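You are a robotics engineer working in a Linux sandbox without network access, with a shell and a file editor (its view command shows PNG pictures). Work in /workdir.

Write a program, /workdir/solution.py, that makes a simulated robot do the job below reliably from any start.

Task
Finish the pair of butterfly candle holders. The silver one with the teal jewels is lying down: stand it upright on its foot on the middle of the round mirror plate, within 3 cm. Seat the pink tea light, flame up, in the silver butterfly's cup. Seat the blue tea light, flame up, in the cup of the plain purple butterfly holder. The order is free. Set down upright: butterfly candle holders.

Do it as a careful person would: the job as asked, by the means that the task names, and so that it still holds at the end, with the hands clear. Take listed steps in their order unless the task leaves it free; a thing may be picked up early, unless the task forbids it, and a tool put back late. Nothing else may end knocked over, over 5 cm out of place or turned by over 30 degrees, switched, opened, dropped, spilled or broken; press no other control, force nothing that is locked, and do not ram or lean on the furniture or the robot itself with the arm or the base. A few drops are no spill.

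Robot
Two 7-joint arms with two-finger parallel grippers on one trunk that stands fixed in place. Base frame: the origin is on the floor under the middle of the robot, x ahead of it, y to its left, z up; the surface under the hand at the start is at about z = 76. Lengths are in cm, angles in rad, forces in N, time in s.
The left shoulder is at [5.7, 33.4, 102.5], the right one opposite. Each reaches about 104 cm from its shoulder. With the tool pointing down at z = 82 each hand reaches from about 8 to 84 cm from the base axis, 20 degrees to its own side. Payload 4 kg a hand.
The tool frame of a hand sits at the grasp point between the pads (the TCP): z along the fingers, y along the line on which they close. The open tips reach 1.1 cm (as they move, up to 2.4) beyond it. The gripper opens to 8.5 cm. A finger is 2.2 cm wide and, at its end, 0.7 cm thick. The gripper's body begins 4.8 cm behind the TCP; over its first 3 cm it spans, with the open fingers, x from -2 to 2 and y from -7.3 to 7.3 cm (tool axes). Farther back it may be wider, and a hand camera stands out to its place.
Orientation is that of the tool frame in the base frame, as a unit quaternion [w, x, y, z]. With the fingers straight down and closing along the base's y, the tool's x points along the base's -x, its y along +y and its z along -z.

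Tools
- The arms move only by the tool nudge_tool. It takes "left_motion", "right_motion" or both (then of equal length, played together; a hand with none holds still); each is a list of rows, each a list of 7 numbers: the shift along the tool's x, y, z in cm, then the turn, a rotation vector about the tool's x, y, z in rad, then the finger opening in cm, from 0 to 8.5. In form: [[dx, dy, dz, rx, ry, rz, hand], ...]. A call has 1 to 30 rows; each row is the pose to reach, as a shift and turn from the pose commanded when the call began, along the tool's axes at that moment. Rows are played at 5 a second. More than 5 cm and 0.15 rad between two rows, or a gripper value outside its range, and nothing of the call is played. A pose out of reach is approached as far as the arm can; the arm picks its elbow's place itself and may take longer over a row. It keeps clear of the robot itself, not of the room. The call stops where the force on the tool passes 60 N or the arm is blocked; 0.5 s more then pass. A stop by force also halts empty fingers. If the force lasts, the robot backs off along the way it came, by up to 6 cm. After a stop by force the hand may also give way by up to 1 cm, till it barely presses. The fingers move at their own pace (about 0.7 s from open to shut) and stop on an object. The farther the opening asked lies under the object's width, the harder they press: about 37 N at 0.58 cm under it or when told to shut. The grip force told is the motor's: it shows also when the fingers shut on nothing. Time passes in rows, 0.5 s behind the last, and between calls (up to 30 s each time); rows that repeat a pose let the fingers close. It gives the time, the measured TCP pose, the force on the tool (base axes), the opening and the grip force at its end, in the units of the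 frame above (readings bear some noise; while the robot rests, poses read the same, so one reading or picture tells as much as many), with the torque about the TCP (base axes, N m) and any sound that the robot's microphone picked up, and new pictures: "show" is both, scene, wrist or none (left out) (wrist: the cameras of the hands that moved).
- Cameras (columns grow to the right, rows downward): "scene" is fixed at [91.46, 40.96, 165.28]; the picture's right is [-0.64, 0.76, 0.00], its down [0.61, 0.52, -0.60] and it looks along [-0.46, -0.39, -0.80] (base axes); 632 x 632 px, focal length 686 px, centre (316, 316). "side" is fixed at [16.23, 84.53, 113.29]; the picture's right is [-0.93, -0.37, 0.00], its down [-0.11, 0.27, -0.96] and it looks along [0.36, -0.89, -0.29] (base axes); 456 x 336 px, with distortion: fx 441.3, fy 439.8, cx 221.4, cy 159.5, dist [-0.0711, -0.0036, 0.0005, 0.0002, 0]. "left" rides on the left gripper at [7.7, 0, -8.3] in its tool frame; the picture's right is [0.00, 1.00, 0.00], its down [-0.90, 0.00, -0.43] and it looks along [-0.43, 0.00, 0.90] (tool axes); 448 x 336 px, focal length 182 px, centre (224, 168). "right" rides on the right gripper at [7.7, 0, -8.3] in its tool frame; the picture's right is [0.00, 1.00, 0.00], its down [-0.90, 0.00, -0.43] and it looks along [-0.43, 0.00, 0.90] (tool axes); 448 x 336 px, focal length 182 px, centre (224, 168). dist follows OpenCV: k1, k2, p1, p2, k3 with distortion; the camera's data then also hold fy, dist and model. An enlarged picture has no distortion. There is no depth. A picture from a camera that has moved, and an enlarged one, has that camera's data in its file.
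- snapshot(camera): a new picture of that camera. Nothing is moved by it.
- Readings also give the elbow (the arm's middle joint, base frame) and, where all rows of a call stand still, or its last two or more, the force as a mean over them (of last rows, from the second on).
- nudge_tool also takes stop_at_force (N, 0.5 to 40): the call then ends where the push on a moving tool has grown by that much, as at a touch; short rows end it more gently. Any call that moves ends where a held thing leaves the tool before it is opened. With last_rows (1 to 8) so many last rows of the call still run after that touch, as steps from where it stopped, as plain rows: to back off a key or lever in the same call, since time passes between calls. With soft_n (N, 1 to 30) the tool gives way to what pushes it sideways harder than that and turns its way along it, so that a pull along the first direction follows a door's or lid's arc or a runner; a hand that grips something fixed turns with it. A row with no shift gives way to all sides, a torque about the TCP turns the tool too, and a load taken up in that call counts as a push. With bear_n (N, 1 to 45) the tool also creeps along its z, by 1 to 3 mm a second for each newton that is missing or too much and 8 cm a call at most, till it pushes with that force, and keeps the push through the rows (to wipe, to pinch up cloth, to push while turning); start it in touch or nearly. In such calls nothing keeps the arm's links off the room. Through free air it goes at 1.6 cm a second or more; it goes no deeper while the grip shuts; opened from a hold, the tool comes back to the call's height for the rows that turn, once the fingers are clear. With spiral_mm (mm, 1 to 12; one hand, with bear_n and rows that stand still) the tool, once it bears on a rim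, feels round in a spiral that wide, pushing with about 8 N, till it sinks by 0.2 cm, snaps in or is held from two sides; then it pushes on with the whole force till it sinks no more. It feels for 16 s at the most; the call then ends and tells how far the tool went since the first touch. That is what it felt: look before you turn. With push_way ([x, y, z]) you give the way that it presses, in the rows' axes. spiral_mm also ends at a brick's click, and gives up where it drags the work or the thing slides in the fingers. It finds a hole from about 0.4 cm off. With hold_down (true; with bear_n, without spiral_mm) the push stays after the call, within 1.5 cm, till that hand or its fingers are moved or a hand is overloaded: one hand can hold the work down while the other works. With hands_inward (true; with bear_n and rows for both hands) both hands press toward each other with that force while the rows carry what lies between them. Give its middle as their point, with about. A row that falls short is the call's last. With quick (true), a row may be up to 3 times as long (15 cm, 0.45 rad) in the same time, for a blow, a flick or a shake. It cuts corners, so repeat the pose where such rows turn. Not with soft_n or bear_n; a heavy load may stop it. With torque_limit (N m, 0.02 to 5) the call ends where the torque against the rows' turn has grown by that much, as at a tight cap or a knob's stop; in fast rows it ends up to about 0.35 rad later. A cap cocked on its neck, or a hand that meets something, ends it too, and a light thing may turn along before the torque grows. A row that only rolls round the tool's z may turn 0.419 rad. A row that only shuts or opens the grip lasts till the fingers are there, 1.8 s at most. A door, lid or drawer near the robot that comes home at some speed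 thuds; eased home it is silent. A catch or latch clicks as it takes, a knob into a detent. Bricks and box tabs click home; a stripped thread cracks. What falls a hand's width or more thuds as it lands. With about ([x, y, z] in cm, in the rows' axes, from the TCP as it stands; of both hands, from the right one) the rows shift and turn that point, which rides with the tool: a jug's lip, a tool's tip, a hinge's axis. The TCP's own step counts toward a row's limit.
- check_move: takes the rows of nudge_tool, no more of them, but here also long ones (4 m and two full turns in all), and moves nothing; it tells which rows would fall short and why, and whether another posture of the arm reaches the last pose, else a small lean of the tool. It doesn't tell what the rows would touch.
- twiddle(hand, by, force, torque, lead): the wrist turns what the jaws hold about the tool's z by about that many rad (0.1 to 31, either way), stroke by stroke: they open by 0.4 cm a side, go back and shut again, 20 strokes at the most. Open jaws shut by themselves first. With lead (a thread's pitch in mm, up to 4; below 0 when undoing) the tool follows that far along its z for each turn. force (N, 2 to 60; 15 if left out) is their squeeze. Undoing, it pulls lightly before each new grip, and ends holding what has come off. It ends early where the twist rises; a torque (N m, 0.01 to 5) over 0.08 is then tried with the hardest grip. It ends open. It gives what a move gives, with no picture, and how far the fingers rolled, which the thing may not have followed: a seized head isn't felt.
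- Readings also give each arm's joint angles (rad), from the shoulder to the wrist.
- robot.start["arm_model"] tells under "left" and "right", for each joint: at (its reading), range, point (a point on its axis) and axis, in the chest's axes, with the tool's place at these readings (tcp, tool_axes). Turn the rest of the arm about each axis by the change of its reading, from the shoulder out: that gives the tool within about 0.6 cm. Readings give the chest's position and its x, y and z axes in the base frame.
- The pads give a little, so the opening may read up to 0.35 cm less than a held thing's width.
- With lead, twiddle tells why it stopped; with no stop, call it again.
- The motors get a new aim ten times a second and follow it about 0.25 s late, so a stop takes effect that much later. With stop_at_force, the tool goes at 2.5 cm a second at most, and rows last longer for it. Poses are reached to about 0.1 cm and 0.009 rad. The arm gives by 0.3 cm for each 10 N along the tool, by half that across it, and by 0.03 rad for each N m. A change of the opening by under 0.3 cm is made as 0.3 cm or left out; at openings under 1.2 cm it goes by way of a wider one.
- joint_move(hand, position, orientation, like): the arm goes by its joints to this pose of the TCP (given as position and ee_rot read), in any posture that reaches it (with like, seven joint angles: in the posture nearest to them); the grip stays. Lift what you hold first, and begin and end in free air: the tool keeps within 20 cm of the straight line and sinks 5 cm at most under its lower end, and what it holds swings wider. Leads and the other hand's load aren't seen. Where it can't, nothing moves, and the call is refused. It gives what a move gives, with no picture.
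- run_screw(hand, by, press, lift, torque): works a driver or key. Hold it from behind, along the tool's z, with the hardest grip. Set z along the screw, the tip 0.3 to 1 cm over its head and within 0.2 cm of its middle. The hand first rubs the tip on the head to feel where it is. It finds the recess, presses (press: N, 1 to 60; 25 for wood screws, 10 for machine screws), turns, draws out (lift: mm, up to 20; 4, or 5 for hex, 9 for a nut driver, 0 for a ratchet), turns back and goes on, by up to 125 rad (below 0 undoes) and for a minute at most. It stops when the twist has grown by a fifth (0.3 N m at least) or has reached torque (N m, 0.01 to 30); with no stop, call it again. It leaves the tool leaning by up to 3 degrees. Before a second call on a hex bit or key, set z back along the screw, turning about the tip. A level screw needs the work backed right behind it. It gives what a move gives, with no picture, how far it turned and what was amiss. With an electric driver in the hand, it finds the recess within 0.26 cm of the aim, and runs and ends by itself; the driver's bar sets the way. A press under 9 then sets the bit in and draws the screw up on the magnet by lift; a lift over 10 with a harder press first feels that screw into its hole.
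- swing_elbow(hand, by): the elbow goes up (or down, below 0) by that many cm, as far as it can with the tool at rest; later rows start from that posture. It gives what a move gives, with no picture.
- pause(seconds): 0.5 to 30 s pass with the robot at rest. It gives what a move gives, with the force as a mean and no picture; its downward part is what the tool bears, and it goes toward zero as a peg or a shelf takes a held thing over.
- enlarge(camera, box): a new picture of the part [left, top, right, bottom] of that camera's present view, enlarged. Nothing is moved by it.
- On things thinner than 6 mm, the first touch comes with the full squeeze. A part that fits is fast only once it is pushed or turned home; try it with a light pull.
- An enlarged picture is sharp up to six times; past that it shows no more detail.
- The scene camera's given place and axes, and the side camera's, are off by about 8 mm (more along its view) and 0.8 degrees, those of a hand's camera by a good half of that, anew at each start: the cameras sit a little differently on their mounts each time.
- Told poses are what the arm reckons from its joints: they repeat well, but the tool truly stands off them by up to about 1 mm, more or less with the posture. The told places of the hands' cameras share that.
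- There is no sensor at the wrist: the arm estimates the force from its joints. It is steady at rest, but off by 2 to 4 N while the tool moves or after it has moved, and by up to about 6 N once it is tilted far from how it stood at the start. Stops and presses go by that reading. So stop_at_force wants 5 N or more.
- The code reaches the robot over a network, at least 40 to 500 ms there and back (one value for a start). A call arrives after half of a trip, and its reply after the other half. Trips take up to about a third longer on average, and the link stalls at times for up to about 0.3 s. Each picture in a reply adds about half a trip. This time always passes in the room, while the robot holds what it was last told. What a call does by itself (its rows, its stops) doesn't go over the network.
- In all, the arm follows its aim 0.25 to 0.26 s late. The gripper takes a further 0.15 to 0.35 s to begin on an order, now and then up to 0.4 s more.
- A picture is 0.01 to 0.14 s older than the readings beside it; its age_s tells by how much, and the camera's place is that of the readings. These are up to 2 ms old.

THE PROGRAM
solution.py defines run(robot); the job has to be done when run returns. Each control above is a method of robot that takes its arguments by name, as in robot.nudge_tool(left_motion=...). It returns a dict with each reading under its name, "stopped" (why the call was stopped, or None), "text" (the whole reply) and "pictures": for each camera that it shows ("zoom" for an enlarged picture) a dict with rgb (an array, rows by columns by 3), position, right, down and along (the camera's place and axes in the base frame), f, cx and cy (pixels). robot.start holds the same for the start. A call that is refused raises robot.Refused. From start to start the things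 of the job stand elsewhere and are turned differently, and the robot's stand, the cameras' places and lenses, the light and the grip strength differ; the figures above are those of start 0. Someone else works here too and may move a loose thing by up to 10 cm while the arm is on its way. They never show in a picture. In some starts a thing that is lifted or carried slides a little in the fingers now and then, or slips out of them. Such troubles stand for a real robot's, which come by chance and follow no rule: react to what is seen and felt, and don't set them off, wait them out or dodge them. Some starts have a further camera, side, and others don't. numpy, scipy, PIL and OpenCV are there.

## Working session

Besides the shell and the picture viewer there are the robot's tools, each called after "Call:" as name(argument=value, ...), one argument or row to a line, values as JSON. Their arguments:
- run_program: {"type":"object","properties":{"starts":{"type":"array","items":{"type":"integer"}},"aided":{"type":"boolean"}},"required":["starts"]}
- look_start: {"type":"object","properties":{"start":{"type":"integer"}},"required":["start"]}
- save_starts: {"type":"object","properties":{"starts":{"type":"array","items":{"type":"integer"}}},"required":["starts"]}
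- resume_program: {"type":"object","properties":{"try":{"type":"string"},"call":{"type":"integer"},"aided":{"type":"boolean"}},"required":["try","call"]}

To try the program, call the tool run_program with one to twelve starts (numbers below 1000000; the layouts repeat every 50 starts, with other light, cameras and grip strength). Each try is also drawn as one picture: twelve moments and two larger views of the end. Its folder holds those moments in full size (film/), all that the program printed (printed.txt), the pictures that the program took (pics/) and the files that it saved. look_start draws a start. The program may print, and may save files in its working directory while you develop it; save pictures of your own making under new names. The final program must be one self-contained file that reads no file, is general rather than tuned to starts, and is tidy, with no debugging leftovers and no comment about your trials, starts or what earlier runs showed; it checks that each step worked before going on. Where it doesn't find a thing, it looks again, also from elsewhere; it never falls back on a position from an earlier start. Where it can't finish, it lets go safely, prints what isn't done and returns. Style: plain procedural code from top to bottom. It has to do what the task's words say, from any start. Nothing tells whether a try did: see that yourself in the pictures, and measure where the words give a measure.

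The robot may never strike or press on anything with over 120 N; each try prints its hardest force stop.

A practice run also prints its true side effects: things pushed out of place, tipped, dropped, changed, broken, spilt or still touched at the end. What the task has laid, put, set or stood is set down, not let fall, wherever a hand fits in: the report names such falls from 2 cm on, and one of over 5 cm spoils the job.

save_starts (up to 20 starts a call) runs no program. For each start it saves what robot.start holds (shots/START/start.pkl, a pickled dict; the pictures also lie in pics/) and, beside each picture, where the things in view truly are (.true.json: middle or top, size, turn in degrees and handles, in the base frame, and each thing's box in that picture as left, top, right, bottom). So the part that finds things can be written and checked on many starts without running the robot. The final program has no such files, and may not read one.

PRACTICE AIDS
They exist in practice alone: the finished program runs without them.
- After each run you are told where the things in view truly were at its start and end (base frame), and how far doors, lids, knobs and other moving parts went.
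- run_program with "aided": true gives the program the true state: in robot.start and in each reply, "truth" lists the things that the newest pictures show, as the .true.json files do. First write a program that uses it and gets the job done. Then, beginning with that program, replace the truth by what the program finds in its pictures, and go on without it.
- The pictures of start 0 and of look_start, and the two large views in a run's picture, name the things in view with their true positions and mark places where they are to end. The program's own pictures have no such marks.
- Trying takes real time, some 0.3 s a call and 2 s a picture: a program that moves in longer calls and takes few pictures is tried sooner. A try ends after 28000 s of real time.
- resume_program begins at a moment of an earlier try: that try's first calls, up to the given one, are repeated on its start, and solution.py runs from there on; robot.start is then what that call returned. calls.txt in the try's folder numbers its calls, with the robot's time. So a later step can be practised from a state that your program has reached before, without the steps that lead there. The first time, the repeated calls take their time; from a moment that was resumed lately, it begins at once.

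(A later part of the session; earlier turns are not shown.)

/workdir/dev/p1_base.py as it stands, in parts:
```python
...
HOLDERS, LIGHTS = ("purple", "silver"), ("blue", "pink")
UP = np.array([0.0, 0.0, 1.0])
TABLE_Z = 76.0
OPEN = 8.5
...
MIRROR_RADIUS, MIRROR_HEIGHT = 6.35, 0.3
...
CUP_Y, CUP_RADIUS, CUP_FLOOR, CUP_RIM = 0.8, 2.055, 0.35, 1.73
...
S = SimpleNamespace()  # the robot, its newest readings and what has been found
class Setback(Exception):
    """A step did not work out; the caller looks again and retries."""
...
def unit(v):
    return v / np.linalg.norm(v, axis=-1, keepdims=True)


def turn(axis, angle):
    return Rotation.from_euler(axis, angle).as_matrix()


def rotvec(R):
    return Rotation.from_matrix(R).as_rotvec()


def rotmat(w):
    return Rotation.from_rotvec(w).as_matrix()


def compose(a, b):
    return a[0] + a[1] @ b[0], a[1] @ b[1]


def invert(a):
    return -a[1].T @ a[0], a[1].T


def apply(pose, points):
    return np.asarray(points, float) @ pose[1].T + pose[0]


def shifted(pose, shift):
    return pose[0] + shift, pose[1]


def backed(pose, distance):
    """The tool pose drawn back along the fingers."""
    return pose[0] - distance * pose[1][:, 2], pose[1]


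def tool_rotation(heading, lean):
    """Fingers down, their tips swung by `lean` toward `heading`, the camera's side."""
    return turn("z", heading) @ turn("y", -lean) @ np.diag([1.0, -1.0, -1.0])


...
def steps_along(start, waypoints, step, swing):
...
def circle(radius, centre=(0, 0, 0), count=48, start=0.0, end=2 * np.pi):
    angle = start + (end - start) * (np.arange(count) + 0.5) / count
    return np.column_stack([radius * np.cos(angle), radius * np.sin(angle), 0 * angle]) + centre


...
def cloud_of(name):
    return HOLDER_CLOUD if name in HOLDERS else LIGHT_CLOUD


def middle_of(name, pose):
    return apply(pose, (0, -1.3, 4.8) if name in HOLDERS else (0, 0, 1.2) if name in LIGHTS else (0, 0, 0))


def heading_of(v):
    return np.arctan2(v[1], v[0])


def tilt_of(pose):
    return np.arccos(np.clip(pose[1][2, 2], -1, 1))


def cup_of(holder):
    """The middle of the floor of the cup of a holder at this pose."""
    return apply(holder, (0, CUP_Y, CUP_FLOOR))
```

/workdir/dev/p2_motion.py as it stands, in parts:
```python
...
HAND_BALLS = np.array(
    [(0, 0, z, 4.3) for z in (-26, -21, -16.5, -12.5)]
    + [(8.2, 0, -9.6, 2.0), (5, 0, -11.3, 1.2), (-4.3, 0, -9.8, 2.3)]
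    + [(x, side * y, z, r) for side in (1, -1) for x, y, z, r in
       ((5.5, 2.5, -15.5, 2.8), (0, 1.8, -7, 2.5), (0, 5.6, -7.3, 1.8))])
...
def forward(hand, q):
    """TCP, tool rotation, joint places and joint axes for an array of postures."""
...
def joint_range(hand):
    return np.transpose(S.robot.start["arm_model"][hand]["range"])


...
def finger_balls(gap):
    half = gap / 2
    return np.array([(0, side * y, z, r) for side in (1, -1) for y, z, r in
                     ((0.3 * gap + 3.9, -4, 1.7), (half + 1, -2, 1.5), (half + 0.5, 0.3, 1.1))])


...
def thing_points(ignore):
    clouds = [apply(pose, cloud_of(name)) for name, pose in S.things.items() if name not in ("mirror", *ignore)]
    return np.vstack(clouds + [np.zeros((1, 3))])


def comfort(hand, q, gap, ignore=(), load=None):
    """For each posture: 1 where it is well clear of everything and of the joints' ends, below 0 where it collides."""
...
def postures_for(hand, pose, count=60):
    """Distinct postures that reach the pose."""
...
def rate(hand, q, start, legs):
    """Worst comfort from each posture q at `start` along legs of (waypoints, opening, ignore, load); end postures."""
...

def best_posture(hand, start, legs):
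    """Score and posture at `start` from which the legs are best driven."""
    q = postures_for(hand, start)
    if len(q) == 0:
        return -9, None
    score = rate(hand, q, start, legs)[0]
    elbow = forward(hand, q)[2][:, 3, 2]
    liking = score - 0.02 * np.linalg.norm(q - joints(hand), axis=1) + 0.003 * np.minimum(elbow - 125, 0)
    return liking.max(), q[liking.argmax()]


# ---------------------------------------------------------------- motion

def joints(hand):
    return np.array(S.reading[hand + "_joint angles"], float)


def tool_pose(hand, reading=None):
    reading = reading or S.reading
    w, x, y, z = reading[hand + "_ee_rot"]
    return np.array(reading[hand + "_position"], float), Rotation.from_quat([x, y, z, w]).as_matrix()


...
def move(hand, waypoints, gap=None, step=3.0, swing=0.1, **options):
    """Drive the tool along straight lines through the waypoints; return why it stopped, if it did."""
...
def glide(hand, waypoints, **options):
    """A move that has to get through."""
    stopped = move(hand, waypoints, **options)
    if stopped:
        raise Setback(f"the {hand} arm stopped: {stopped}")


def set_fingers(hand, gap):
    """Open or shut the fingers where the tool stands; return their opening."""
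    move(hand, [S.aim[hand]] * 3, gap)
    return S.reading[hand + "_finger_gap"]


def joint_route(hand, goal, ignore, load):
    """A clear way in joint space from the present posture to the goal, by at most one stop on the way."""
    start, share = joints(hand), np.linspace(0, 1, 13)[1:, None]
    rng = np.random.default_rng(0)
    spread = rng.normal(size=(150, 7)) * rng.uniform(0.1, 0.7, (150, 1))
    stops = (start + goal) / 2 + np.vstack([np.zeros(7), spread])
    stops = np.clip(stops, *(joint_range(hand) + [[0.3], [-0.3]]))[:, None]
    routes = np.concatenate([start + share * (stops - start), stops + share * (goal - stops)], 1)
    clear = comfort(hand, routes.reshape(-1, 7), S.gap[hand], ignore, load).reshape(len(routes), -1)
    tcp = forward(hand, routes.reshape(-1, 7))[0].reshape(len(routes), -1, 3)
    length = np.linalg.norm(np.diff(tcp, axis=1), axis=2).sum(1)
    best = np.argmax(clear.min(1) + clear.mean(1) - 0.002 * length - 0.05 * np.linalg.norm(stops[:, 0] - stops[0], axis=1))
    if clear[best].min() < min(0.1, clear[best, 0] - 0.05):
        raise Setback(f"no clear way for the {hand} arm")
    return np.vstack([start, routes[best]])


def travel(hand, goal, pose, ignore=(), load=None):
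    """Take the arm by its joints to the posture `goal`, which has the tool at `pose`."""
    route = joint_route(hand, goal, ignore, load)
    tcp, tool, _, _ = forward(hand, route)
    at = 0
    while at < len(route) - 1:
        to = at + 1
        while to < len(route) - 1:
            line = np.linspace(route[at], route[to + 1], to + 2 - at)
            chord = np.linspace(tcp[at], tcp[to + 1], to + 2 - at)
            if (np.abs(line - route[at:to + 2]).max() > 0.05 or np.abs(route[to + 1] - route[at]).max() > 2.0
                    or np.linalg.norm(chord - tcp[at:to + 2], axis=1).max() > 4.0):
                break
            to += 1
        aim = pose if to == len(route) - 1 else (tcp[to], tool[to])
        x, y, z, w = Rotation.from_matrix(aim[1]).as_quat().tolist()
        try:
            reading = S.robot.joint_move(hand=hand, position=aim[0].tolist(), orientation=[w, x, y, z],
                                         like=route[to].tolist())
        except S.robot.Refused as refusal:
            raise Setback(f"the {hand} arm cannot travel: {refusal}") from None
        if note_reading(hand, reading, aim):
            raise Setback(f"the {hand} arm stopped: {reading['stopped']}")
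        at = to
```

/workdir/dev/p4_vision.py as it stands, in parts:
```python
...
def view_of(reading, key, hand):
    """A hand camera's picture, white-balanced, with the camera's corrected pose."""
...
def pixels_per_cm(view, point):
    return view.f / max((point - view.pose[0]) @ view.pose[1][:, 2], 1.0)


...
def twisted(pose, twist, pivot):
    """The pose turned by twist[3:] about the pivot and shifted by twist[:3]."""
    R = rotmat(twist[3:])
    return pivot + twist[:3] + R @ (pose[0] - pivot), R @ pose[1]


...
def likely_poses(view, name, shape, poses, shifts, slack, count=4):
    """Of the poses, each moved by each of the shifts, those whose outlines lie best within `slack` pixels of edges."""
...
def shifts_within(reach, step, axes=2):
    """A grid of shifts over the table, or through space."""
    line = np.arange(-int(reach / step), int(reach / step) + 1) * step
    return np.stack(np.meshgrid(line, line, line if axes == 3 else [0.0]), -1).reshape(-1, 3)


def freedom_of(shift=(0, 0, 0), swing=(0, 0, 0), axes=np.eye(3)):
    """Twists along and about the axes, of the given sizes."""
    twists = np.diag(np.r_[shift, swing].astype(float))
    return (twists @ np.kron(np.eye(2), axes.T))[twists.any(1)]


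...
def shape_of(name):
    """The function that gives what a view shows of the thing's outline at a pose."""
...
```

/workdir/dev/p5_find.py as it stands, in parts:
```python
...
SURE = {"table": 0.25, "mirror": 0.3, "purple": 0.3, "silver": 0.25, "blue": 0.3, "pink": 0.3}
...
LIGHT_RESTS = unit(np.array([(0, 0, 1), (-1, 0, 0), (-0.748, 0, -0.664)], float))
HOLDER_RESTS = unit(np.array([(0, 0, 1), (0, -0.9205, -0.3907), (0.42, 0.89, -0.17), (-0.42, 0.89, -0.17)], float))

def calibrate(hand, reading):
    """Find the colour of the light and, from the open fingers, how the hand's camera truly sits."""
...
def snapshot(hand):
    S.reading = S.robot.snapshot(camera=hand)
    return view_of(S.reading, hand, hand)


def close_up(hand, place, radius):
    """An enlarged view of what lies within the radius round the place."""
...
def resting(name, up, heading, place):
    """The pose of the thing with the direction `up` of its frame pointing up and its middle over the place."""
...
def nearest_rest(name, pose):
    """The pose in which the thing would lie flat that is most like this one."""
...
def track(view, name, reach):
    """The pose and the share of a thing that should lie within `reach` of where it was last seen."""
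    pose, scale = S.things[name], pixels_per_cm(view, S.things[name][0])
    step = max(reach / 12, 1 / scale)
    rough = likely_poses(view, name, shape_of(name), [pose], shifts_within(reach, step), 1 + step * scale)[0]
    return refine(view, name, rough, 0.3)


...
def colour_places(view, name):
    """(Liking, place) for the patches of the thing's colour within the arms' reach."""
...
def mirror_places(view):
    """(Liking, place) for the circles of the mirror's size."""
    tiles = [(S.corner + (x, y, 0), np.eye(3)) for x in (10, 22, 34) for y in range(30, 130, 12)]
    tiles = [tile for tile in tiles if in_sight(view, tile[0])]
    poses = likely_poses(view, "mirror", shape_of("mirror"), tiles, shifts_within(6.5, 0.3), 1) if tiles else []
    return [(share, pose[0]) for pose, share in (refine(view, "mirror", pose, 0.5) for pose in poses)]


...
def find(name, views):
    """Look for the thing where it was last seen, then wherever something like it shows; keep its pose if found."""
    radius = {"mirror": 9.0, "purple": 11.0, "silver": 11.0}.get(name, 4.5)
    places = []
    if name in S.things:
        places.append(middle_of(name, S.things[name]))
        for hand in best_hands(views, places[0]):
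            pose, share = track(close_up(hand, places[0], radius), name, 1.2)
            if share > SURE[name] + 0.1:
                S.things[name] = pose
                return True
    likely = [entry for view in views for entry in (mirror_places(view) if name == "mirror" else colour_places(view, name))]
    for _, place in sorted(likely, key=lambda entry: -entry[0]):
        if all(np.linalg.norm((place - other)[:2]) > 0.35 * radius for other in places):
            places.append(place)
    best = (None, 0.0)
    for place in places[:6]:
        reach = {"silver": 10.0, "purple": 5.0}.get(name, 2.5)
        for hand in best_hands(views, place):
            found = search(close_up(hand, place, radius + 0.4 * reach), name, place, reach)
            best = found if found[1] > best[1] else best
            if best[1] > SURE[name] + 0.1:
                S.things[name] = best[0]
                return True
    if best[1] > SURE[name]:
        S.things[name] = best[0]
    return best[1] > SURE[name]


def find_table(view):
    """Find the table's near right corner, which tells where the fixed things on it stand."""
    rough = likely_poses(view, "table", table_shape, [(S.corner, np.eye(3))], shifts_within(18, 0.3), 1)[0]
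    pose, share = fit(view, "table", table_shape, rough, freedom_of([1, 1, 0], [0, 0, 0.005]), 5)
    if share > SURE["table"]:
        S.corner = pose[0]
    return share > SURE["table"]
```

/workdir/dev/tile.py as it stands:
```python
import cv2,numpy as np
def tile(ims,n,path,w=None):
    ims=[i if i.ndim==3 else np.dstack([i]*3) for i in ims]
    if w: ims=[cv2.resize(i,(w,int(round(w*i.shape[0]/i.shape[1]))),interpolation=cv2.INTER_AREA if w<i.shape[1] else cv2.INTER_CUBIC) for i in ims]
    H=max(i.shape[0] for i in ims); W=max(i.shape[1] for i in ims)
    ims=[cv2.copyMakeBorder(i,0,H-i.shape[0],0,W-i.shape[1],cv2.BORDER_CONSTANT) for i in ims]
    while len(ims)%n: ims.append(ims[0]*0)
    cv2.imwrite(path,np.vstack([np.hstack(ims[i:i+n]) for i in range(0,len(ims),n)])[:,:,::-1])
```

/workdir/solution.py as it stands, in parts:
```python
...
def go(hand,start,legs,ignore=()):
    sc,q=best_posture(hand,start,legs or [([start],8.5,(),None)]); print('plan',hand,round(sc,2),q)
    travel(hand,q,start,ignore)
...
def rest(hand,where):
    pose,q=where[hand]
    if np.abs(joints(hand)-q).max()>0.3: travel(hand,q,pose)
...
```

```bash
cd /workdir/dev; python3 - <<'EOF'
s=open('p5_find.py').read()
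s=s.replace("(0.42, 0.89, -0.17), (-0.42, 0.89, -0.17)], float))","(0, 0.987, -0.16),\n                              (0.776, -0.628, 0.051), (-0.776, -0.628, 0.051)], float))")
s=s.replace('''            pose, share = track(close_up(hand, places[0], radius), name, 1.2)
            if share > SURE[name] + 0.1:
                S.things[name] = pose
                return True
''','''            view = close_up(hand, places[0], radius)
            reach = 0.8 * pixels_per_cm(view, places[0])
            if fit(view, name, shape_of(name), S.things[name], freedom_of([0.25] * 3), reach)[1] > SURE[name] + 0.1:
                return True
''')
open('p5_find.py','w').write(s)
EOF
cat > p3_plan.py <<'EOF'


# ---------------------------------------------------------------- planning a transfer

EASY, TIGHT = 0.55, 0.2  # scores of a plan that is taken at once, and of the worst that is taken at all
LIGHT_LEAN = 0.21        # the hand leans this far off the wings while it seats a light
LOOK_HEIGHT = 5.5        # a light this far over its seat leaves the cup in view


def wing_grip(dip):
    """The tool in a holder's frame, from behind across the hind wings, pointing down by `dip`; and the width held."""
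    return backed((np.array([0, -1.43, 3.1]), tool_rotation(np.pi / 2, np.pi / 2 - dip)), 0.3), 7.37


def cup_grip(heading, lean):
    """The tool in a holder's frame, the finger tips round the cup; and the width held."""
    return backed((np.array([0, CUP_Y, 1.4]), tool_rotation(heading, lean)), 1.8), 4.25


def light_grip(heading, lean):
    """The tool in a light's frame, the finger tips round the upper part of its body; and the width held."""
    return backed((np.array([0, 0, 0.9 + 0.1 * abs(lean)]), tool_rotation(heading, lean)), 2.2), 3.72


def new_job(name, hand, grip, goal, cost, into=None):
    """A transfer of the thing to the pose `goal`.  After setbacks the costs are stirred, to try other ways."""
    riders = [light for light in LIGHTS if name in HOLDERS and seated(light, name)]
    return SimpleNamespace(name=name, hand=hand, grip=grip[0], held=invert(grip[0]), width=grip[1], goal=goal, into=into,
                           opening=min(grip[1] + 2.3, OPEN), release=min(grip[1] + 1.3, OPEN), carried=[name] + riders,
                           cost=cost + S.rng.uniform(0, 0.1 * S.setbacks))


def seated(light, holder):
    if light not in S.things or holder not in S.things:
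        return False
    pose = compose(invert(S.things[holder]), S.things[light])
    return np.hypot(pose[0][0], pose[0][1] - CUP_Y) < 0.7 and pose[0][2] < CUP_FLOOR + 0.5 and tilt_of(pose) < 0.15


def approach(job, share):
    """The tool on its way in to the grip: at the grip for a share of 0, hovering before it for 1."""
    pick = compose(S.things[job.name], job.grip)
    return backed(pick, 9.0 * share) if job.name in HOLDERS else shifted(pick, 8.0 * share * UP)


def pick_legs(job):
    return [([approach(job, 0), shifted(approach(job, 0), 3.0 * UP)], job.opening, job.carried, None)]


def put_pose(job):
    return compose(job.goal, invert(job.held))


def put_hover(job):
    return shifted(put_pose(job), (LOOK_HEIGHT if job.into else 3.0) * UP)


def way_out(job, put):
    """Waypoints that take the open hand clear of what it has set down."""
    if job.name in HOLDERS:
        return [backed(put, 5.0), shifted(backed(put, 6.0), 7.0 * UP)]
    return [shifted(put, 11.0 * UP)]


def put_legs(job):
    return [([put_pose(job)] + way_out(job, put_pose(job)), job.release, job.carried + [job.into], None)]


def load_of(job):
    return apply(job.held, cloud_of(job.name)[::2])


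def sweep(start, end, corners, height, long_way):
    """Waypoints at one height past the corners, the hand turning evenly with its closing line kept level."""
    line = np.array([start[0], *corners, end[0]])
    line[:, 2] = height
    way = np.r_[0, np.cumsum(np.linalg.norm(np.diff(line, axis=0), axis=1) + 0.01)]
    spin = (heading_of(end[1][:, 1]) - heading_of(start[1][:, 1]) + np.pi) % (2 * np.pi) - np.pi
    pitch = rotvec(start[1].T @ turn("z", -spin) @ end[1])
    spin -= long_way * 2 * np.pi * np.sign(spin)
    shares = np.unique(np.round(np.r_[way / way[-1], np.linspace(0, 1, 7)], 3))
    return [(np.array([np.interp(s * way[-1], way, c) for c in line.T]),
             turn("z", s * spin) @ start[1] @ rotmat(s * pitch)) for s in shares]


def carry_routes(job, start):
    """Ways from `start` to the hover over the goal, as (cost, legs): low and short ones first."""
    load, hover = load_of(job), put_hover(job)
    level = put_pose(job)[0][2] - job.goal[0][2] + TABLE_Z
    ends = [(0.0, hover)]
    if job.into:
        ends = [(0.0, shifted(hover, 7.0 * S.things[job.into][1][:, 1])), (2.2, shifted(hover, 7.0 * UP))]
    routes = []
    for end_cost, end in ends:
        aside = unit(np.cross(end[0] - start[0], UP) + 1e-6)
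        for rise in (5.3, 8.5, 16.0) if job.name in HOLDERS else (2.0, 5.5, 13.0):
            for bend in (0, 12, -12):
                for long_way in (0, 1):
                    corners = [(start[0] + end[0]) / 2 + bend * aside] if bend else []
                    way = sweep(start, end, corners, level + rise, long_way) + [end]
                    legs = [(way, job.width, job.carried, load), ([hover], job.width, job.carried + [job.into], load)]
                    routes.append((end_cost + 0.4 * rise + 0.06 * abs(bend) + 1.0 * long_way, legs))
    return sorted(routes, key=lambda route: route[0])


def hand_clearance(start, legs):
    """A quick test, without the arm: the least gap between the hand with its load and the loose things."""
    waypoints, gap, ignore, load = legs[0]
    balls = np.vstack([HAND_BALLS, finger_balls(gap), np.column_stack([load, np.full(len(load), 0.2)])])
    centres = np.array([apply(pose, balls[:, :3]) for pose in steps_along(start, waypoints, 3.0, 0.15)])
    return (cKDTree(thing_points(ignore)).query(centres, distance_upper_bound=9)[0] - balls[:, 3]).min()


def best_route(job, q, start, tries, enough):
    """The best way from any of the postures q at `start` to the end of the job: its score, each q's, and its legs."""
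    best = (-9, None, None)
    for _, legs in carry_routes(job, start):
        if hand_clearance(start, legs) < 0.6:
            continue
        score = rate(job.hand, q, start, legs + put_legs(job))[0]
        if score.max() > best[0] + 0.05:
            best = (score.max(), score, legs)
        tries -= 1
        if tries == 0 or best[0] > enough:
            break
    return best


def with_other_parked(hand):
    other = HANDS[hand == "left"]
    S.planned = {other: S.parked[other]}


def choose(jobs):
    """The best of the jobs, with the posture to begin it in; None if none can be done."""
    known = {}

    def rated(hand, start, legs):
        key = (hand, np.round(start[0], 2).tobytes(), np.round(start[1], 2).tobytes())
        if key not in known:
            with_other_parked(hand)
            q = postures_for(hand, start)
            known[key] = (q, *rate(hand, q, start, legs))
        return known[key]

    for job in jobs:
        job.score = rated(job.hand, approach(job, 1), pick_legs(job))[1].max(initial=-9)
        if job.score > TIGHT:
            job.score = min(job.score, rated(job.hand, put_hover(job), put_legs(job))[1].max(initial=-9))
    jobs = sorted((job for job in jobs if job.score > TIGHT), key=lambda job: job.cost - min(job.score, 0.8))
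    best, best_liking = None, -np.inf
    for job in jobs[:14]:
        if min(job.score, 0.8) - job.cost < best_liking:
            break
        with_other_parked(job.hand)
        q, pick_score, lifted = rated(job.hand, approach(job, 1), pick_legs(job))
        good = pick_score > max(TIGHT, min(job.score, EASY) - 0.1)
        score, scores, _ = best_route(job, lifted[good], pick_legs(job)[0][0][-1], 20, min(EASY, job.score - 0.1))
        scores = np.minimum(scores, pick_score[good]) if score > TIGHT else pick_score[good] - 1
        liking = min(max(scores.max(), job.score - 0.6), 0.8) - job.cost
        if liking > best_liking:
            best, best_liking = job, liking
            job.posture = q[good][np.argmax(scores - 0.02 * np.linalg.norm(q[good] - joints(job.hand), axis=1))]
            job.chain = score  # DEBUG
    S.planned = {}
    return best


def seat_pose(holder, heading=0.0):
    """Where a light sits in the holder, turned so that a grip from `heading` comes from the cup's open side."""
    return compose(holder, (np.array([0, CUP_Y, CUP_FLOOR]), turn("z", np.pi / 2 - heading)))


def seating_score(hand, holder):
    """How well the hand could seat a light in a holder standing at this pose."""
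    job = new_job("pink", hand, light_grip(0, -LIGHT_LEAN), seat_pose(holder), 0, "silver")
    with_other_parked(hand)
    return rate(hand, postures_for(hand, put_hover(job), 30), put_hover(job), put_legs(job))[0].max(initial=-9)


def plan_standing():
    """A job that takes the silver holder to the middle of the mirror, facing so that its cup can be served."""
    grips = [(wing_grip(np.radians(26)), 0.0), (wing_grip(np.radians(32)), 0.3)]
    if S.things["silver"][1][2, 1] > 0.5:
        up = S.things["silver"][1][2]
        grips = [(cup_grip(heading_of(-up), lean), 0.0) for lean in (0.75, 0.9)]
    jobs = []
    for yaw in np.radians(np.arange(0, 360, 15)):
        goal = (S.things["mirror"][0] + MIRROR_HEIGHT * UP, turn("z", yaw))
        serving = 1.5 * (0.8 - np.clip(max(seating_score(hand, goal) for hand in HANDS), 0, 0.8))
        jobs += [new_job("silver", hand, grip, goal, cost + serving) for hand in HANDS for grip, cost in grips]
    return choose(jobs)


def plan_seating(light, holder):
    """A job that takes the standing light straight to the holder's cup."""
    if tilt_of(S.things[light]) > 0.3:
        return None
    styles = ((0, -LIGHT_LEAN, 0.0), (0, -0.16, 0.3), (np.pi, LIGHT_LEAN, 0.45), (np.pi, 0.16, 0.6))
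    return choose([new_job(light, hand, light_grip(heading + side, lean), seat_pose(S.things[holder], heading), cost, holder)
                   for hand in HANDS for heading in np.radians(np.arange(0, 360, 30)) for side, lean, cost in styles])


def free_spots(job_name, count):
    """Places on the free strip of the table that both arms reach, those farthest from other things first."""
    spots = np.array([(S.corner[0] + x, y, TABLE_Z) for x in (9, 13, 17, 21) for y in range(-18, 19, 3)], float)
    mirror = apply(S.things["mirror"], circle(MIRROR_RADIUS, count=16)) if "mirror" in S.things else np.zeros((1, 3))
    room = cKDTree(np.vstack([thing_points([job_name]), mirror])).query(spots)[0] - (3 if job_name in HOLDERS else 0)
    liking = np.minimum(room, 10) - 0.15 * np.abs(spots[:, 1]) - 0.15 * np.maximum(spots[:, 0] - 55, 0)
    return spots[[i for i in np.argsort(-liking) if room[i] > 3][:count]]


def plan_moving(light):
    """A job that sets the light down where both arms can take it, turning it up by as much as one grip allows."""
    pose = S.things[light]
    grips = [(light_grip(heading, lean), 0.3 * abs(lean)) for heading in np.radians(np.arange(0, 360, 60)) for lean in (0, -0.4)]
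    if tilt_of(pose) > 0.3:
        pose = pose[0], turn("z", heading_of(pose[1][:, 2])) @ turn("y", tilt_of(pose))
        grips = [(light_grip(heading, side * lean), abs(lean - tilt_of(pose) / 2)) for heading, side in ((0, 1), (np.pi, -1))
                 for lean in np.round(min(tilt_of(pose), 1.6) / 2 + np.array([-0.15, 0, 0.15]), 2)]
        if tilt_of(pose) > 1.9:
            grips = [(light_grip(heading, side * lean), 0) for heading, side in ((0, 1), (np.pi, -1)) for lean in (1.75, 1.95)]
        S.things[light] = pose
    up = LIGHT_RESTS[int(tilt_of(pose) > 1.9)]
    return choose([new_job(light, hand, grip, resting(light, up, heading_of(pose[1][:, 1]) - np.pi / 2 + spin, spot),
                           cost + 0.03 * rank + 0.05 * abs(spin))
                   for hand in HANDS for rank, spot in enumerate(free_spots(light, 4))
                   for grip, cost in grips for spin in (0.0, 1.0, -1.0)])
EOF
cat > p6_task.py <<'EOF'


# ---------------------------------------------------------------- the steps

# Places (x, y to the hand's own side, z, turn of the camera toward that side, lean) from which the hands look round.
LOOKOUTS = ((52, 27, 122, 0.0, -0.1), (48, 17, 112, 0.5, 0.0), (56, 40, 110, -0.7, 0.1), (58, 20, 108, -0.3, 0.25))
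PARKING = (30, 58, 108, -0.8, 0.0)
# Where to try next, in cm across the table, when a light meets the rim of a cup.
RIM_SEARCH = ((0, 0), (0, 0), (0.12, 0), (-0.12, 0), (0, 0.12), (0, -0.12), (0.15, 0.15), (-0.15, -0.15),
              (0.15, -0.15), (-0.15, 0.15))


def station(hand, place):
    """The tool's pose at a lookout or at the parking place, and the postures for it, the best first."""
    x, y, z, spin, lean = place
    side = 1 if hand == "left" else -1
    pose = np.array([x, side * y, z], float), tool_rotation(np.pi + side * spin, lean)
    q = postures_for(hand, pose, 100)
    return pose, q[np.argsort(0.15 * np.linalg.norm(q - joints(hand), axis=1) - comfort(hand, q, OPEN))]


def go_to(hand, place):
    """Take the empty hand to a lookout or to its parking place; it rises first if it finds no way."""
    for _ in range(3):
        pose, postures = station(hand, place)
        if np.linalg.norm(pose[0] - S.aim[hand][0]) < 1:
            return
        for q in postures[:3]:
            route = joint_route(hand, q)
            if route is not None:
                return travel(hand, route, pose)
        glide(hand, [shifted(S.aim[hand], 7 * UP)], stop_at_force=15)
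    raise Setback(f"the {hand} arm finds no clear way")


def prepare(robot):
    S.robot, S.reading, S.rng = robot, robot.start, np.random.default_rng(0)
    S.things, S.cameras, S.planned, S.held, S.setbacks = {}, {}, {}, None, 0
    S.corner, S.table_found = np.array([38.0, -80.0, TABLE_Z]), False
    S.gap = {hand: OPEN for hand in HANDS}
    S.aim = {hand: tool_pose(hand) for hand in HANDS}
    S.parked = {hand: station(hand, PARKING)[1][0] for hand in HANDS}
    for hand in HANDS:
        calibrate(hand, robot.start)


def survey():
    """Find all five things, from further lookouts if need be; forget those that are nowhere to be seen."""
    missing = ["mirror", *HOLDERS, *LIGHTS]
    in_cups = [(light, holder) for light in LIGHTS for holder in HOLDERS if seated(light, holder)]
    for lookout in LOOKOUTS:
        for hand in sorted(HANDS, key=lambda hand: S.aim[hand][0][2]):
            go_to(hand, lookout)
        S.robot.pause(seconds=0.5)
        views = [snapshot(hand) for hand in HANDS]
        S.table_found = S.table_found or find_table(views[1])
        missing = [name for name in missing if not find(name, views)]
        hidden = [light for light, holder in in_cups if holder not in missing and seated(light, holder)]
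        missing = [name for name in missing if name not in hidden]
        if S.table_found and not missing:
            return
    for name in missing:
        S.things.pop(name, None)


def steady_view(hand, place, radius):
    """A close look once the arm has come to rest; later moves start from where the tool then truly stands."""
    S.reading = S.robot.pause(seconds=0.5)
    view = close_up(hand, place, radius)
    S.aim[hand] = view.tool
    return view


def confirm(view, name, reach):
    """Correct the pose of a thing that should lie within `reach` of where it was last seen."""
    pose, share = track(view, name, reach)
    if share < SURE[name]:
        raise Setback(f"the {LABELS[name]} is not where it was")
    S.things[name] = pose


def check_hold(job):
    if abs(S.reading[job.hand + "_finger_gap"] - job.width) > (0.9 if job.name in HOLDERS else 0.4):
        raise Setback(f"the {LABELS[job.name]} is not held right")


def measure_hold(job, view):
    """See how the thing lies between the fingers now."""
    check_hold(job)
    pose, axes = compose(view.tool, job.held), view.tool[1]
    shape, scale = shape_of(job.name), pixels_per_cm(view, view.tool[0])
    shifts = shifts_within(1.2, 0.08)[:, [0, 2, 1]] @ axes.T
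    turned = [twisted(pose, np.r_[0, 0, 0, angle * axes[:, 1]], view.tool[0]) for angle in np.arange(-4, 5) * 0.1]
    fits = [fit(view, job.name, shape, rough, freedom_of([0.2, 0.05, 0.2], [0.02, 0.06, 0.02], axes), 0.25 * scale, view.tool[0])
            for rough in [pose] + likely_poses(view, job.name, shape, turned, shifts, 1 + 0.05 * scale, 3)]
    pose, share = max(fits, key=lambda found: found[1])
    if share > SURE[job.name]:
        job.held = compose(invert(view.tool), pose)
    S.things[job.name] = compose(view.tool, job.held)


def pick_up(job):
    """Close in on the thing in stages, looking again at each, then grip it and lift it a little."""
    hand, name = job.hand, job.name
    set_fingers(hand, job.opening)
    route = joint_route(hand, job.posture)
    if route is None:
        raise Setback(f"the {hand} arm finds no clear way")
    travel(hand, route, approach(job, 1))
    planned, radius = S.things[name], 7.5 if name in HOLDERS else 3.5
    for share, onward in ((1, 0.45), (0.45, 0), (0, 0)):
        confirm(steady_view(hand, middle_of(name, S.things[name]), radius), name, 1.5)
        if np.linalg.norm(rotvec(planned[1].T @ S.things[name][1])) > 0.3 or any(seated(name, holder) for holder in HOLDERS):
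            raise Setback(f"the {LABELS[name]} lies otherwise than it seemed")
        if share == 0 and np.linalg.norm(approach(job, 0)[0] - S.aim[hand][0]) > 0.6:
            raise Setback(f"the {LABELS[name]} has shifted")
        glide(hand, [approach(job, share), approach(job, onward)], step=0.6, stop_at_force=8)
    set_fingers(hand, 0)
    check_hold(job)
    S.held = name
    glide(hand, [shifted(S.aim[hand], (3 if name in HOLDERS else 2) * UP)], step=1.0)
    check_hold(job)


def carry(job):
    """Take the held thing to the hover over its goal: low along straight lines, or else by the joints."""
    hand = job.hand
    score, _, legs = best_route(job, joints(hand)[None], S.aim[hand], 36, min(EASY, job.score - 0.1))
    if score < TIGHT / 2:
        glide(hand, [shifted(S.aim[hand], 5 * UP)])
        above = shifted(put_hover(job), 6 * UP)
        q = best_posture(hand, above, put_legs(job))
        route = None if q is None else joint_route(hand, q, job.carried, load_of(job))
        if route is None:
            raise Setback(f"no clear way to carry the {LABELS[job.name]}")
        travel(hand, route, above)
        legs = [([put_hover(job)],)]
    for leg in legs:
        check_hold(job)
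        glide(hand, leg[0])
    check_hold(job)


def let_go(job):
    """Open the fingers, draw the hand clear and see how the thing has come to rest."""
    S.things[job.name] = compose(tool_pose(job.hand), job.held)
    set_fingers(job.hand, job.release)
    S.held = None
    S.things[job.name] = nearest_rest(job.name, S.things[job.name])
    glide(job.hand, way_out(job, S.aim[job.hand]), step=1.5)
    view = steady_view(job.hand, middle_of(job.name, S.things[job.name]), 8.0 if job.name in HOLDERS else 4.6)
    if job.into:
        confirm(view, job.into, 0.6)
    confirm(view, job.name, 1.5)


def set_down(job):
    """Lower the held thing till it touches, and let go."""
    hand = job.hand
    measure_hold(job, steady_view(hand, middle_of(job.name, compose(S.aim[hand], job.held)), 9.0 if job.name in HOLDERS else 3.2))
    glide(hand, [put_hover(job), shifted(put_pose(job), 1.0 * UP)], step=0.6, stop_at_force=8)
    move(hand, [shifted(put_pose(job), -1.0 * UP)], step=0.2, stop_at_force=5)
    check_hold(job)
    let_go(job)


def aim_at_cup(job, view, reach):
    """Fit the cup and the held light in one picture; the goal puts the light's bottom in the cup as the hand holds it."""
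    confirm(view, job.into, reach)
    measure_hold(job, view)
    job.goal = cup_of(S.things[job.into]), job.attitude @ job.held[1]
    if tilt_of(job.goal) > 0.16 or apply(put_pose(job), (0, 0, 2.2))[2] - job.goal[0][2] < 0.5:
        raise Setback(f"the {LABELS[job.name]} has slid in the fingers")


def seat(job):
    """Lower the held light into the cup, feeling for the rim, and let go once it is inside."""
    hand = job.hand
    job.attitude = put_pose(job)[1]
    aim_at_cup(job, steady_view(hand, cup_of(S.things[job.into]) + 3.2 * UP, 6.0), 1.5)
    glide(hand, [put_hover(job)])
    for miss in RIM_SEARCH:
        glide(hand, [shifted(put_pose(job), 2.2 * UP)], step=0.6)
        aim_at_cup(job, steady_view(hand, cup_of(S.things[job.into]) + 1.8 * UP, 4.4), 0.4)
        put = shifted(put_pose(job), np.r_[miss, 0])
        glide(hand, [shifted(put, 2.2 * UP), shifted(put, 1.8 * UP)], step=0.2)
        move(hand, [shifted(put, 0.65 * UP)], step=0.15, stop_at_force=5)
        check_hold(job)
        if tool_pose(hand)[0][2] - put[0][2] < max(1.08 - tilt_of(job.goal), 0.9):
            return let_go(job)
    raise Setback(f"the {LABELS[job.name]} does not go into the cup")


def set_aside(job):
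    """Stand the held thing on a free part of the table, so that the step can be begun afresh."""
    hand = job.hand
    glide(hand, [shifted(S.aim[hand], 4 * UP)], stop_at_force=15)
    pose, job.into, job.score = compose(S.aim[hand], job.held), None, 0.5
    upright = rotmat(np.cross(pose[1][:, 2], UP) / np.sinc(tilt_of(pose) / np.pi)) @ pose[1]
    choices = []
    for spot in free_spots(job.name, 5):
        for spin in (0, 0.8, -0.8):
            job.goal = spot, turn("z", spin) @ upright
            choices.append((min(best_route(job, joints(hand)[None], S.aim[hand], 8, 0.4)[0], 0.4) - 0.01 * len(choices), job.goal))
    if not choices:
        raise Setback("there is no free place on the table")
    job.goal = max(choices, key=lambda choice: choice[0])[1]
    carry(job)
    set_down(job)


def recover(job):
    """After a setback: put down what is still held, and take the open hand clear."""
    hand = job.hand
    S.reading = S.robot.pause(seconds=1.0)
    if S.held and S.reading[hand + "_finger_gap"] > 1.0:
        try:
            return set_aside(job)
        except Setback as setback:
            print("Could not set it aside:", setback)
    if S.held:
        S.things[job.name] = nearest_rest(job.name, compose(tool_pose(hand), job.held))
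        if S.reading[hand + "_finger_gap"] > 1.0:
            drop = compose(S.aim[hand], job.held)[0][2] - S.things[job.name][0][2]
            move(hand, [shifted(S.aim[hand], -(drop + 1) * UP)], step=0.5, stop_at_force=6)
        S.held = None
    set_fingers(hand, max(job.release, S.gap[hand]))
    if S.aim[hand][0][2] < TABLE_Z + 18:
        move(hand, way_out(job, S.aim[hand]), step=1.5, stop_at_force=15)


def standing_on_mirror():
    return ("silver" in S.things and "mirror" in S.things and tilt_of(S.things["silver"]) < 0.1
            and np.linalg.norm((S.things["silver"][0] - S.things["mirror"][0])[:2]) < 1.6)


def undone():
    """The things that are not yet where they belong."""
    done = {"blue": seated("blue", "purple"), "silver": standing_on_mirror(), "pink": seated("pink", "silver")}
    return [name for name in done if not done[name]]


def next_job():
    for name in undone():
        target = {"blue": "purple", "silver": "mirror", "pink": "silver"}[name]
        if name not in S.things or target not in S.things or tilt_of(S.things[target]) > 0.1:
            continue
        if name == "silver":
            job = plan_standing()
        else:
            job = plan_seating(name, target) or plan_moving(name)
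        if job:
            return job
    return None


def transfer(job):
    go_to(HANDS[job.hand == "left"], PARKING)
    try:
        pick_up(job)
        carry(job)
        if job.into:
            seat(job)
        else:
            set_down(job)
    except Setback:
        recover(job)
        raise


def run(robot):
    prepare(robot)
    for rounds_left in range(16, -1, -1):
        try:
            survey()
            if not undone() or rounds_left == 0:
                break
            job = next_job() if S.table_found else None
            if job is None:
                raise Setback("nothing can be done with what is in view")
            transfer(job)
        except Setback as setback:
            print("Setback:", setback)
            S.setbacks += 1
            if S.setbacks > 10:
                break
    for name in undone():
        print(f"Not done: the {LABELS[name]} is not in its place.")
    if not undone():
        print("Done: the silver holder stands on the mirror and both tea lights are seated.")
EOF
python3 - <<'EOF'
s=open('p1_base.py').read()
s=s.replace('''UP = np.array''','''LABELS = {"purple": "purple holder", "silver": "silver holder", "blue": "blue tea light", "pink": "pink tea light",
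          "mirror": "mirror plate"}
UP = np.array''',1)
open('p1_base.py','w').write(s)
s=open('p2_motion.py').read()
a=s.index('def best_posture'); b=s.index('# ---------------------------------------------------------------- motion')
s=s[:a]+'''def best_posture(hand, start, legs):
    """The posture at `start` from which the legs are best driven; None if there is none."""
    q = postures_for(hand, start)
    score = rate(hand, q, start, legs)[0]
    if score.max(initial=-9) < 0.1:
        return None
    return q[np.argmax(np.minimum(score, 0.6) - 0.05 * np.linalg.norm(q - joints(hand), axis=1))]


'''+s[b:]
a=s.index('def joint_route'); b=s.index('    tcp, tool, _, _ = forward(hand, route)')
s=s[:a]+'''def joint_route(hand, goal, ignore=(), load=None):
    """Postures on a clear way from the present one to the goal, by one or two stops; None if none is found."""
    start, share = joints(hand), np.linspace(0, 1, 13)[1:, None]

    def legs(a, b):
        """The postures between pairs of ends, each leg's least comfort, and its liking."""
        a, b = np.broadcast_arrays(a, b)
        ways = a[:, None] + share * (b - a)[:, None]
        clear = comfort(hand, ways.reshape(-1, 7), S.gap[hand], ignore, load).reshape(len(ways), -1)
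        tcp = forward(hand, ways.reshape(-1, 7))[0].reshape(len(ways), -1, 3)
        length = np.linalg.norm(np.diff(tcp, axis=1), axis=2).sum(1)
        return ways, clear.min(1), -0.5 * (1 - clear.mean(1)) - 0.002 * length - 0.05 * np.linalg.norm(b - a, axis=1)

    needed = min(0.25, comfort(hand, np.array([start, goal]), S.gap[hand], ignore, load).min() - 0.05)
    spread = S.rng.normal(size=(200, 7)) * S.rng.uniform(0.05, 0.7, (200, 1))
    stops = start + S.rng.uniform(0, 1, (200, 1)) * (goal - start) + spread
    stops = np.vstack([(start + goal) / 2, np.clip(stops, *(joint_range(hand) + [[0.3], [-0.3]]))])
    (out, out_clear, out_liking), (home, home_clear, home_liking) = legs(start, stops), legs(stops, goal)
    clear = np.minimum(out_clear, home_clear)
    best = np.argmax(clear + out_liking + home_liking - 9 * (clear < needed))
    if clear[best] >= needed:
        return np.vstack([start, out[best], home[best]])
    first, last = (np.argsort(-np.minimum(c, needed) - 0.01 * S.rng.random(len(c)))[:20] for c in (out_clear, home_clear))
    first, last = np.repeat(first, 20), np.tile(last, 20)
    middle, clear, liking = legs(stops[first], stops[last])
    clear = np.minimum(clear, np.minimum(out_clear[first], home_clear[last]))
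    best = np.argmax(clear + liking + out_liking[first] + home_liking[last] - 9 * (clear < needed))
    return np.vstack([start, out[first[best]], middle[best], home[last[best]]]) if clear[best] >= needed else None


def travel(hand, route, pose):
    """Take the arm by its joints through the postures of the route, the last of which has the tool at `pose`."""
'''+s[b:]
open('p2_motion.py','w').write(s)
EOF
cat > harness.py <<'EOF'


# ======== practice harness
import pickle, builtins, time as _time
np.set_printoptions(precision=2,suppress=True,linewidth=170)
NAMES={'silver':'jewelled butterfly candle holder','purple':'plain butterfly candle holder','mirror':'mirror candle plate','pink':'pink battery tea light','blue':'blue battery tea light'}
H=SimpleNamespace(truth={},log=[],tag='',fresh=set())
def poses_of(truth):
    T={t['name']:t for t in truth if 'centre' in t}; out={}
    for k,n in NAMES.items():
        if n not in T: continue
        t=T[n]; R=Rotation.from_euler('ZX',[t['yaw'],-t['tilt']],degrees=True).as_matrix()
        out[k]=(np.array(t['centre'])-R[:,2]*{'silver':5.35,'purple':5.35,'mirror':0.15}.get(k,1.85),R)
    return out
def say(*a):
    with open('log.txt','a') as f: builtins.print('%4.0f'%S.reading['time_s'],*a,file=f)
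def print(*a): say('PRINT',*a); builtins.print(*a)
def err(name,pose):
    if name not in H.truth or pose is None: return ''
    t=H.truth[name]; d=middle_of(name,pose)-middle_of(name,t)
    a=np.degrees(np.linalg.norm(rotvec(pose[1]@t[1].T)) if name in HOLDERS else np.arccos(np.clip(pose[1][:,2]@t[1][:,2],-1,1)))
    return 'err %s %.1fdeg%s'%(d,a,' BAD' if np.linalg.norm(d)>0.9 or a>7 else '')+('' if name in H.fresh else ' (stale)')
def wrap(fname,after=None,before=None):
    f=globals()[fname]
    def g(*a,**k):
        if before: before(*a,**k)
        r=f(*a,**k)
        if after: after(r,*a,**k)
        return r
    globals()[fname]=g
def _view(v,reading,key,hand):
    tr=poses_of(reading.get('truth',[])); H.truth.update(tr); H.fresh=set(tr); v.index=len(H.log)
    p=dict(reading['pictures'][key]); p['rgb']=cv2.imencode('.png',p['rgb'])[1]
    H.log.append(dict(hand=hand,pic=p,gap=v.gap,tool=tool_pose(hand,reading),truth=dict(H.truth),fresh=H.fresh,things=dict(S.things),held=S.held,corner=S.corner,calls=[],q={h:reading[h+'_joint angles'] for h in HANDS},raw=[t for t in reading.get('truth',[]) if t['name'] in NAMES.values()]))
wrap('view_of',_view)
def _rec(kind):
    def f(r,view,name,*a):
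        H.log[view.index]['calls'].append((kind,name,a,r)); say('   ',kind,name,view.hand[0],'#%d'%view.index,'share %.2f'%r[1],err(name,r[0]))
    return f
wrap('track',_rec('track')); wrap('search',_rec('search'))
wrap('find',lambda r,name,views:say('  find',name,r,middle_of(name,S.things[name]) if r else '','tilt %.2f'%tilt_of(S.things[name]) if r else '',err(name,S.things.get(name))))
wrap('find_table',lambda r,v:say('  table',r,S.corner,S.corner[:2]-(H.truth['silver'][0][:2]-(40.1,89.5)) if 'silver' in H.truth else ''))
wrap('calibrate',lambda r,h,rd:say('calib',h,'%.2f'%r,S.cameras[h].mount[0]-S.cameras[h].told[0]))
def _hold(r,job,view):
    H.log[view.index]['calls'].append(('hold',job.name,(job.grip,job.width),job.held)); g=invert(job.grip)
    say('    hold',job.name,'#%d'%view.index,'gap',view.gap,job.held[0]-g[0],np.degrees(rotvec(job.held[1]@g[1].T)),err(job.name,S.things[job.name]))
wrap('measure_hold',_hold)
wrap('transfer',before=lambda j:say('JOB',j.name,j.hand,'into',j.into,'score %.2f chain %.2f cost %.2f'%(j.score,j.chain,j.cost),'goal',j.goal[0],round(np.degrees(heading_of(j.goal[1][:,1]))),'cpu %.0f'%_time.process_time()))
wrap('let_go',before=lambda j:say('  let go at',tool_pose(j.hand)[0]-put_pose(j)[0],S.reading['stopped']))
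wrap('set_aside',before=lambda j:say('  SET ASIDE'))
wrap('travel',before=lambda h,r,p:S.held and say('  BY JOINTS',len(r)))
wrap('joint_route',lambda r,h,g,*a:r is None and say('  NO ROUTE',h,joints(h).tolist(),g.tolist()))
wrap('move',lambda r,h,*a,**k:r and say('    stop',h,r[:90],tool_pose(h)[0],S.reading[h+'_force']))
_run=run
def run(robot):
    try: _run(robot)
    except Exception:
        import traceback; say(traceback.format_exc()); raise
    finally: say('END cpu %.0f'%_time.process_time()); pickle.dump(H.log,open('views.pkl','wb'))
EOF
cat > build.sh <<'EOF'
#!/bin/bash
cd /workdir/dev
if [ "$1" = final ]; then cat p[1-6]_*.py | grep -v '# DEBUG' > ../solution.py; else cat p[1-6]_*.py harness.py $1 > ../solution.py; fi
python3 -m py_compile ../solution.py && wc -l ../solution.py
EOF
chmod +x build.sh; ./build.sh; python3 -m pyflakes ../solution.py 2>&1 | head; cat > t1.py <<'EOF'
exec(open('off.py').read())
for s in (0,5):
    load(s); th=dict(S.things); c=S.corner; t=time.time(); prepare(S.robot); print('prep',time.time()-t,S.parked)
    for L in LOOKOUTS+(PARKING,):
        for h in HANDS:
            S.planned={HANDS[h=='left']:station(HANDS[h=='left'],L)[1][0]}; p,q=station(h,L); S.planned={}; t=time.time(); r=joint_route(h,q[0]); print(L,h,q[0],comfort(h,q[:1],8.5),None if r is None else len(r),round(time.time()-t,2))
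    v=view_of(S.reading,'right','right'); print(find_table(v),S.corner-c); S.corner=c
    for n in ('purple','silver','blue','pink'): print(n,[(round(a,2),p) for h in HANDS for a,p in colour_places(view_of(S.reading,h,h),n)],th[n][0])
    t=time.time(); print(mirror_places(v),th['mirror'][0],time.time()-t)
    S.things=th; t=time.time(); j=next_job(); print(j.name,j.hand,j.score,time.time()-t)
EOF
python3 t1.py | cut -c1-330
```

```text
1434 ../solution.py
python3.13: No module named pyflakes
prep 0.8717782497406006 {'left': array([-1.  ,  0.1 , -0.21,  1.65,  0.02,  1.4 , -1.56]), 'right': array([-1.  ,  0.1 , -0.21,  1.65,  0.02,  1.4 , -1.56])}
(52, 27, 122, 0.0, -0.1) left [-0.22  0.4  -0.69  0.88  0.3   1.84  2.82] [0.8] 25 0.16
(52, 27, 122, 0.0, -0.1) right [-0.22  0.4  -0.69  0.88  0.3   1.84  2.82] [0.8] 25 0.16
(48, 17, 112, 0.5, 0.0) left [-0.18  0.47 -0.95  1.2   0.38  1.65  1.96] [1.] 25 0.17
(48, 17, 112, 0.5, 0.0) right [-0.2   0.48 -0.99  1.2   0.4   1.66  1.94] [1.] 25 0.18
(56, 40, 110, -0.7, 0.1) left [ 0.39  0.67  1.13  1.    2.63 -1.8   1.22] [0.96] 25 0.18
(56, 40, 110, -0.7, 0.1) right [ 0.35  0.63  0.99  1.    2.71 -1.77  1.16] [1.] 25 0.16
(58, 20, 108, -0.3, 0.25) left [ 0.35  0.81  0.37  0.56  2.91 -2.04  0.16] [0.01] 25 0.16
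(58, 20, 108, -0.3, 0.25) right [ 0.35  0.81  0.37  0.56  2.91 -2.04  0.16] [0.01] 25 0.16
(30, 58, 108, -0.8, 0.0) left [-1.    0.1  -0.21  1.65  0.02  1.4  -1.56] [1.] 25 0.17
(30, 58, 108, -0.8, 0.0) right [-1.    0.1  -0.21  1.65  0.02  1.4  -1.56] [1.] 25 0.18
True [0.15 0.08 0.  ]
purple [(np.float32(0.39), array([ 49.46, -26.77,  80.  ]))] [ 50.5  -27.3   76.05]
silver [(np.float32(0.07), array([71.46, 20.23, 80.  ])), (np.float32(0.05), array([ 86.46, -43.77,  80.  ])), (np.float32(0.09), array([71.96, 14.23, 80.  ]))] [80.06 14.73 79.89]
blue [(np.float32(0.45), array([46.96, 38.23, 77.5 ])), (np.float32(0.3), array([81.46, 69.23, 77.5 ]))] [47.4  38.6  75.95]
pink [(np.float32(0.47), array([42.46, -2.77, 77.5 ])), (np.float32(0.12), array([73.46, 31.23, 77.5 ])), (np.float32(0.45), array([42.46, -3.77, 77.5 ])), (np.float32(0.21), array([75.96, 29.23, 77.5 ]))] [42.7  -3.3  75.95]
[(np.float64(0.6818163099189571), array([ 54.15, -11.42,  75.88])), (np.float64(0.33353707260253324), array([78.08, 21.84, 75.99])), (np.float64(0.2663872439251863), array([ 59.36, -25.49,  75.99])), (np.float64(0.19088810754345828), array([ 61.02, -37.86,  76.01]))] [ 54.2  -11.4   75.95] 0.391129732131958
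blue left 1.0 3.731096029281616
prep 0.8305916786193848 {'left': array([-0.55,  0.08,  0.29,  1.67, -0.02,  1.4 , -1.5 ]), 'right': array([-1.  ,  0.1 , -0.21,  1.65,  0.02,  1.4 , -1.55])}
(52, 27, 122, 0.0, -0.1) left [-0.17  0.38 -0.58  0.88  0.25  1.83  2.85] [0.81] 25 0.17
(52, 27, 122, 0.0, -0.1) right [-0.22  0.4  -0.69  0.88  0.3   1.84  2.82] [0.8] 25 0.18
(48, 17, 112, 0.5, 0.0) left [ 0.04  0.37 -0.52  1.21  0.18  1.6   2.13] [1.] 25 0.17
(48, 17, 112, 0.5, 0.0) right [-0.15  0.44 -0.86  1.2   0.33  1.64  2.  ] [1.] 25 0.16
(56, 40, 110, -0.7, 0.1) left [ 0.39  0.67  1.13  1.    2.63 -1.8   1.22] [0.96] 25 0.16
(56, 40, 110, -0.7, 0.1) right [ 0.35  0.63  0.99  1.    2.71 -1.77  1.16] [1.] 25 0.17
(58, 20, 108, -0.3, 0.25) left [ 0.35  0.81  0.37  0.56  2.91 -2.04  0.16] [0.01] 25 0.16
(58, 20, 108, -0.3, 0.25) right [ 0.35  0.81  0.37  0.56  2.91 -2.04  0.16] [0.01] 25 0.16
(30, 58, 108, -0.8, 0.0) left [-0.55  0.08  0.29  1.67 -0.02  1.4  -1.5 ] [1.] 25 0.16
(30, 58, 108, -0.8, 0.0) right [-1.    0.1  -0.21  1.65  0.02  1.4  -1.55] [1.] 25 0.16
True [0.23 0.27 0.  ]
purple [(np.float32(0.39), array([ 42.96, -31.27,  80.  ]))] [ 42.8  -32.6   76.05]
silver [(np.float32(0.05), array([67.96, 10.73, 80.  ])), (np.float32(0.08), array([67.46,  5.73, 80.  ]))] [75.06  4.73 79.89]
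blue [(np.float32(0.46), array([49.46, 39.73, 77.5 ])), (np.float32(0.35), array([78.46, 57.73, 77.5 ]))] [49.3  40.2  75.95]
pink [(np.float32(0.45), array([40.96, 14.23, 77.5 ])), (np.float32(0.13), array([70.46, 21.23, 77.5 ])), (np.float32(0.26), array([41.46, 11.73, 77.5 ])), (np.float32(0.22), array([64.96, 20.23, 77.5 ]))] [40.8  13.9  75.95]
[(np.float64(0.7806789448215319), array([ 47.58, -13.96,  75.87])), (np.float64(0.7806515113043291), array([ 47.58, -13.95,  75.86])), (np.float64(0.2873835473445606), array([72.59, 11.94, 76.01])), (np.float64(0.272509497593825), array([ 63.08, -57.83,  76.01]))] [ 47.5  -14.    75.95] 0.2954831123352051
blue left 1.0 8.074593544006348
```

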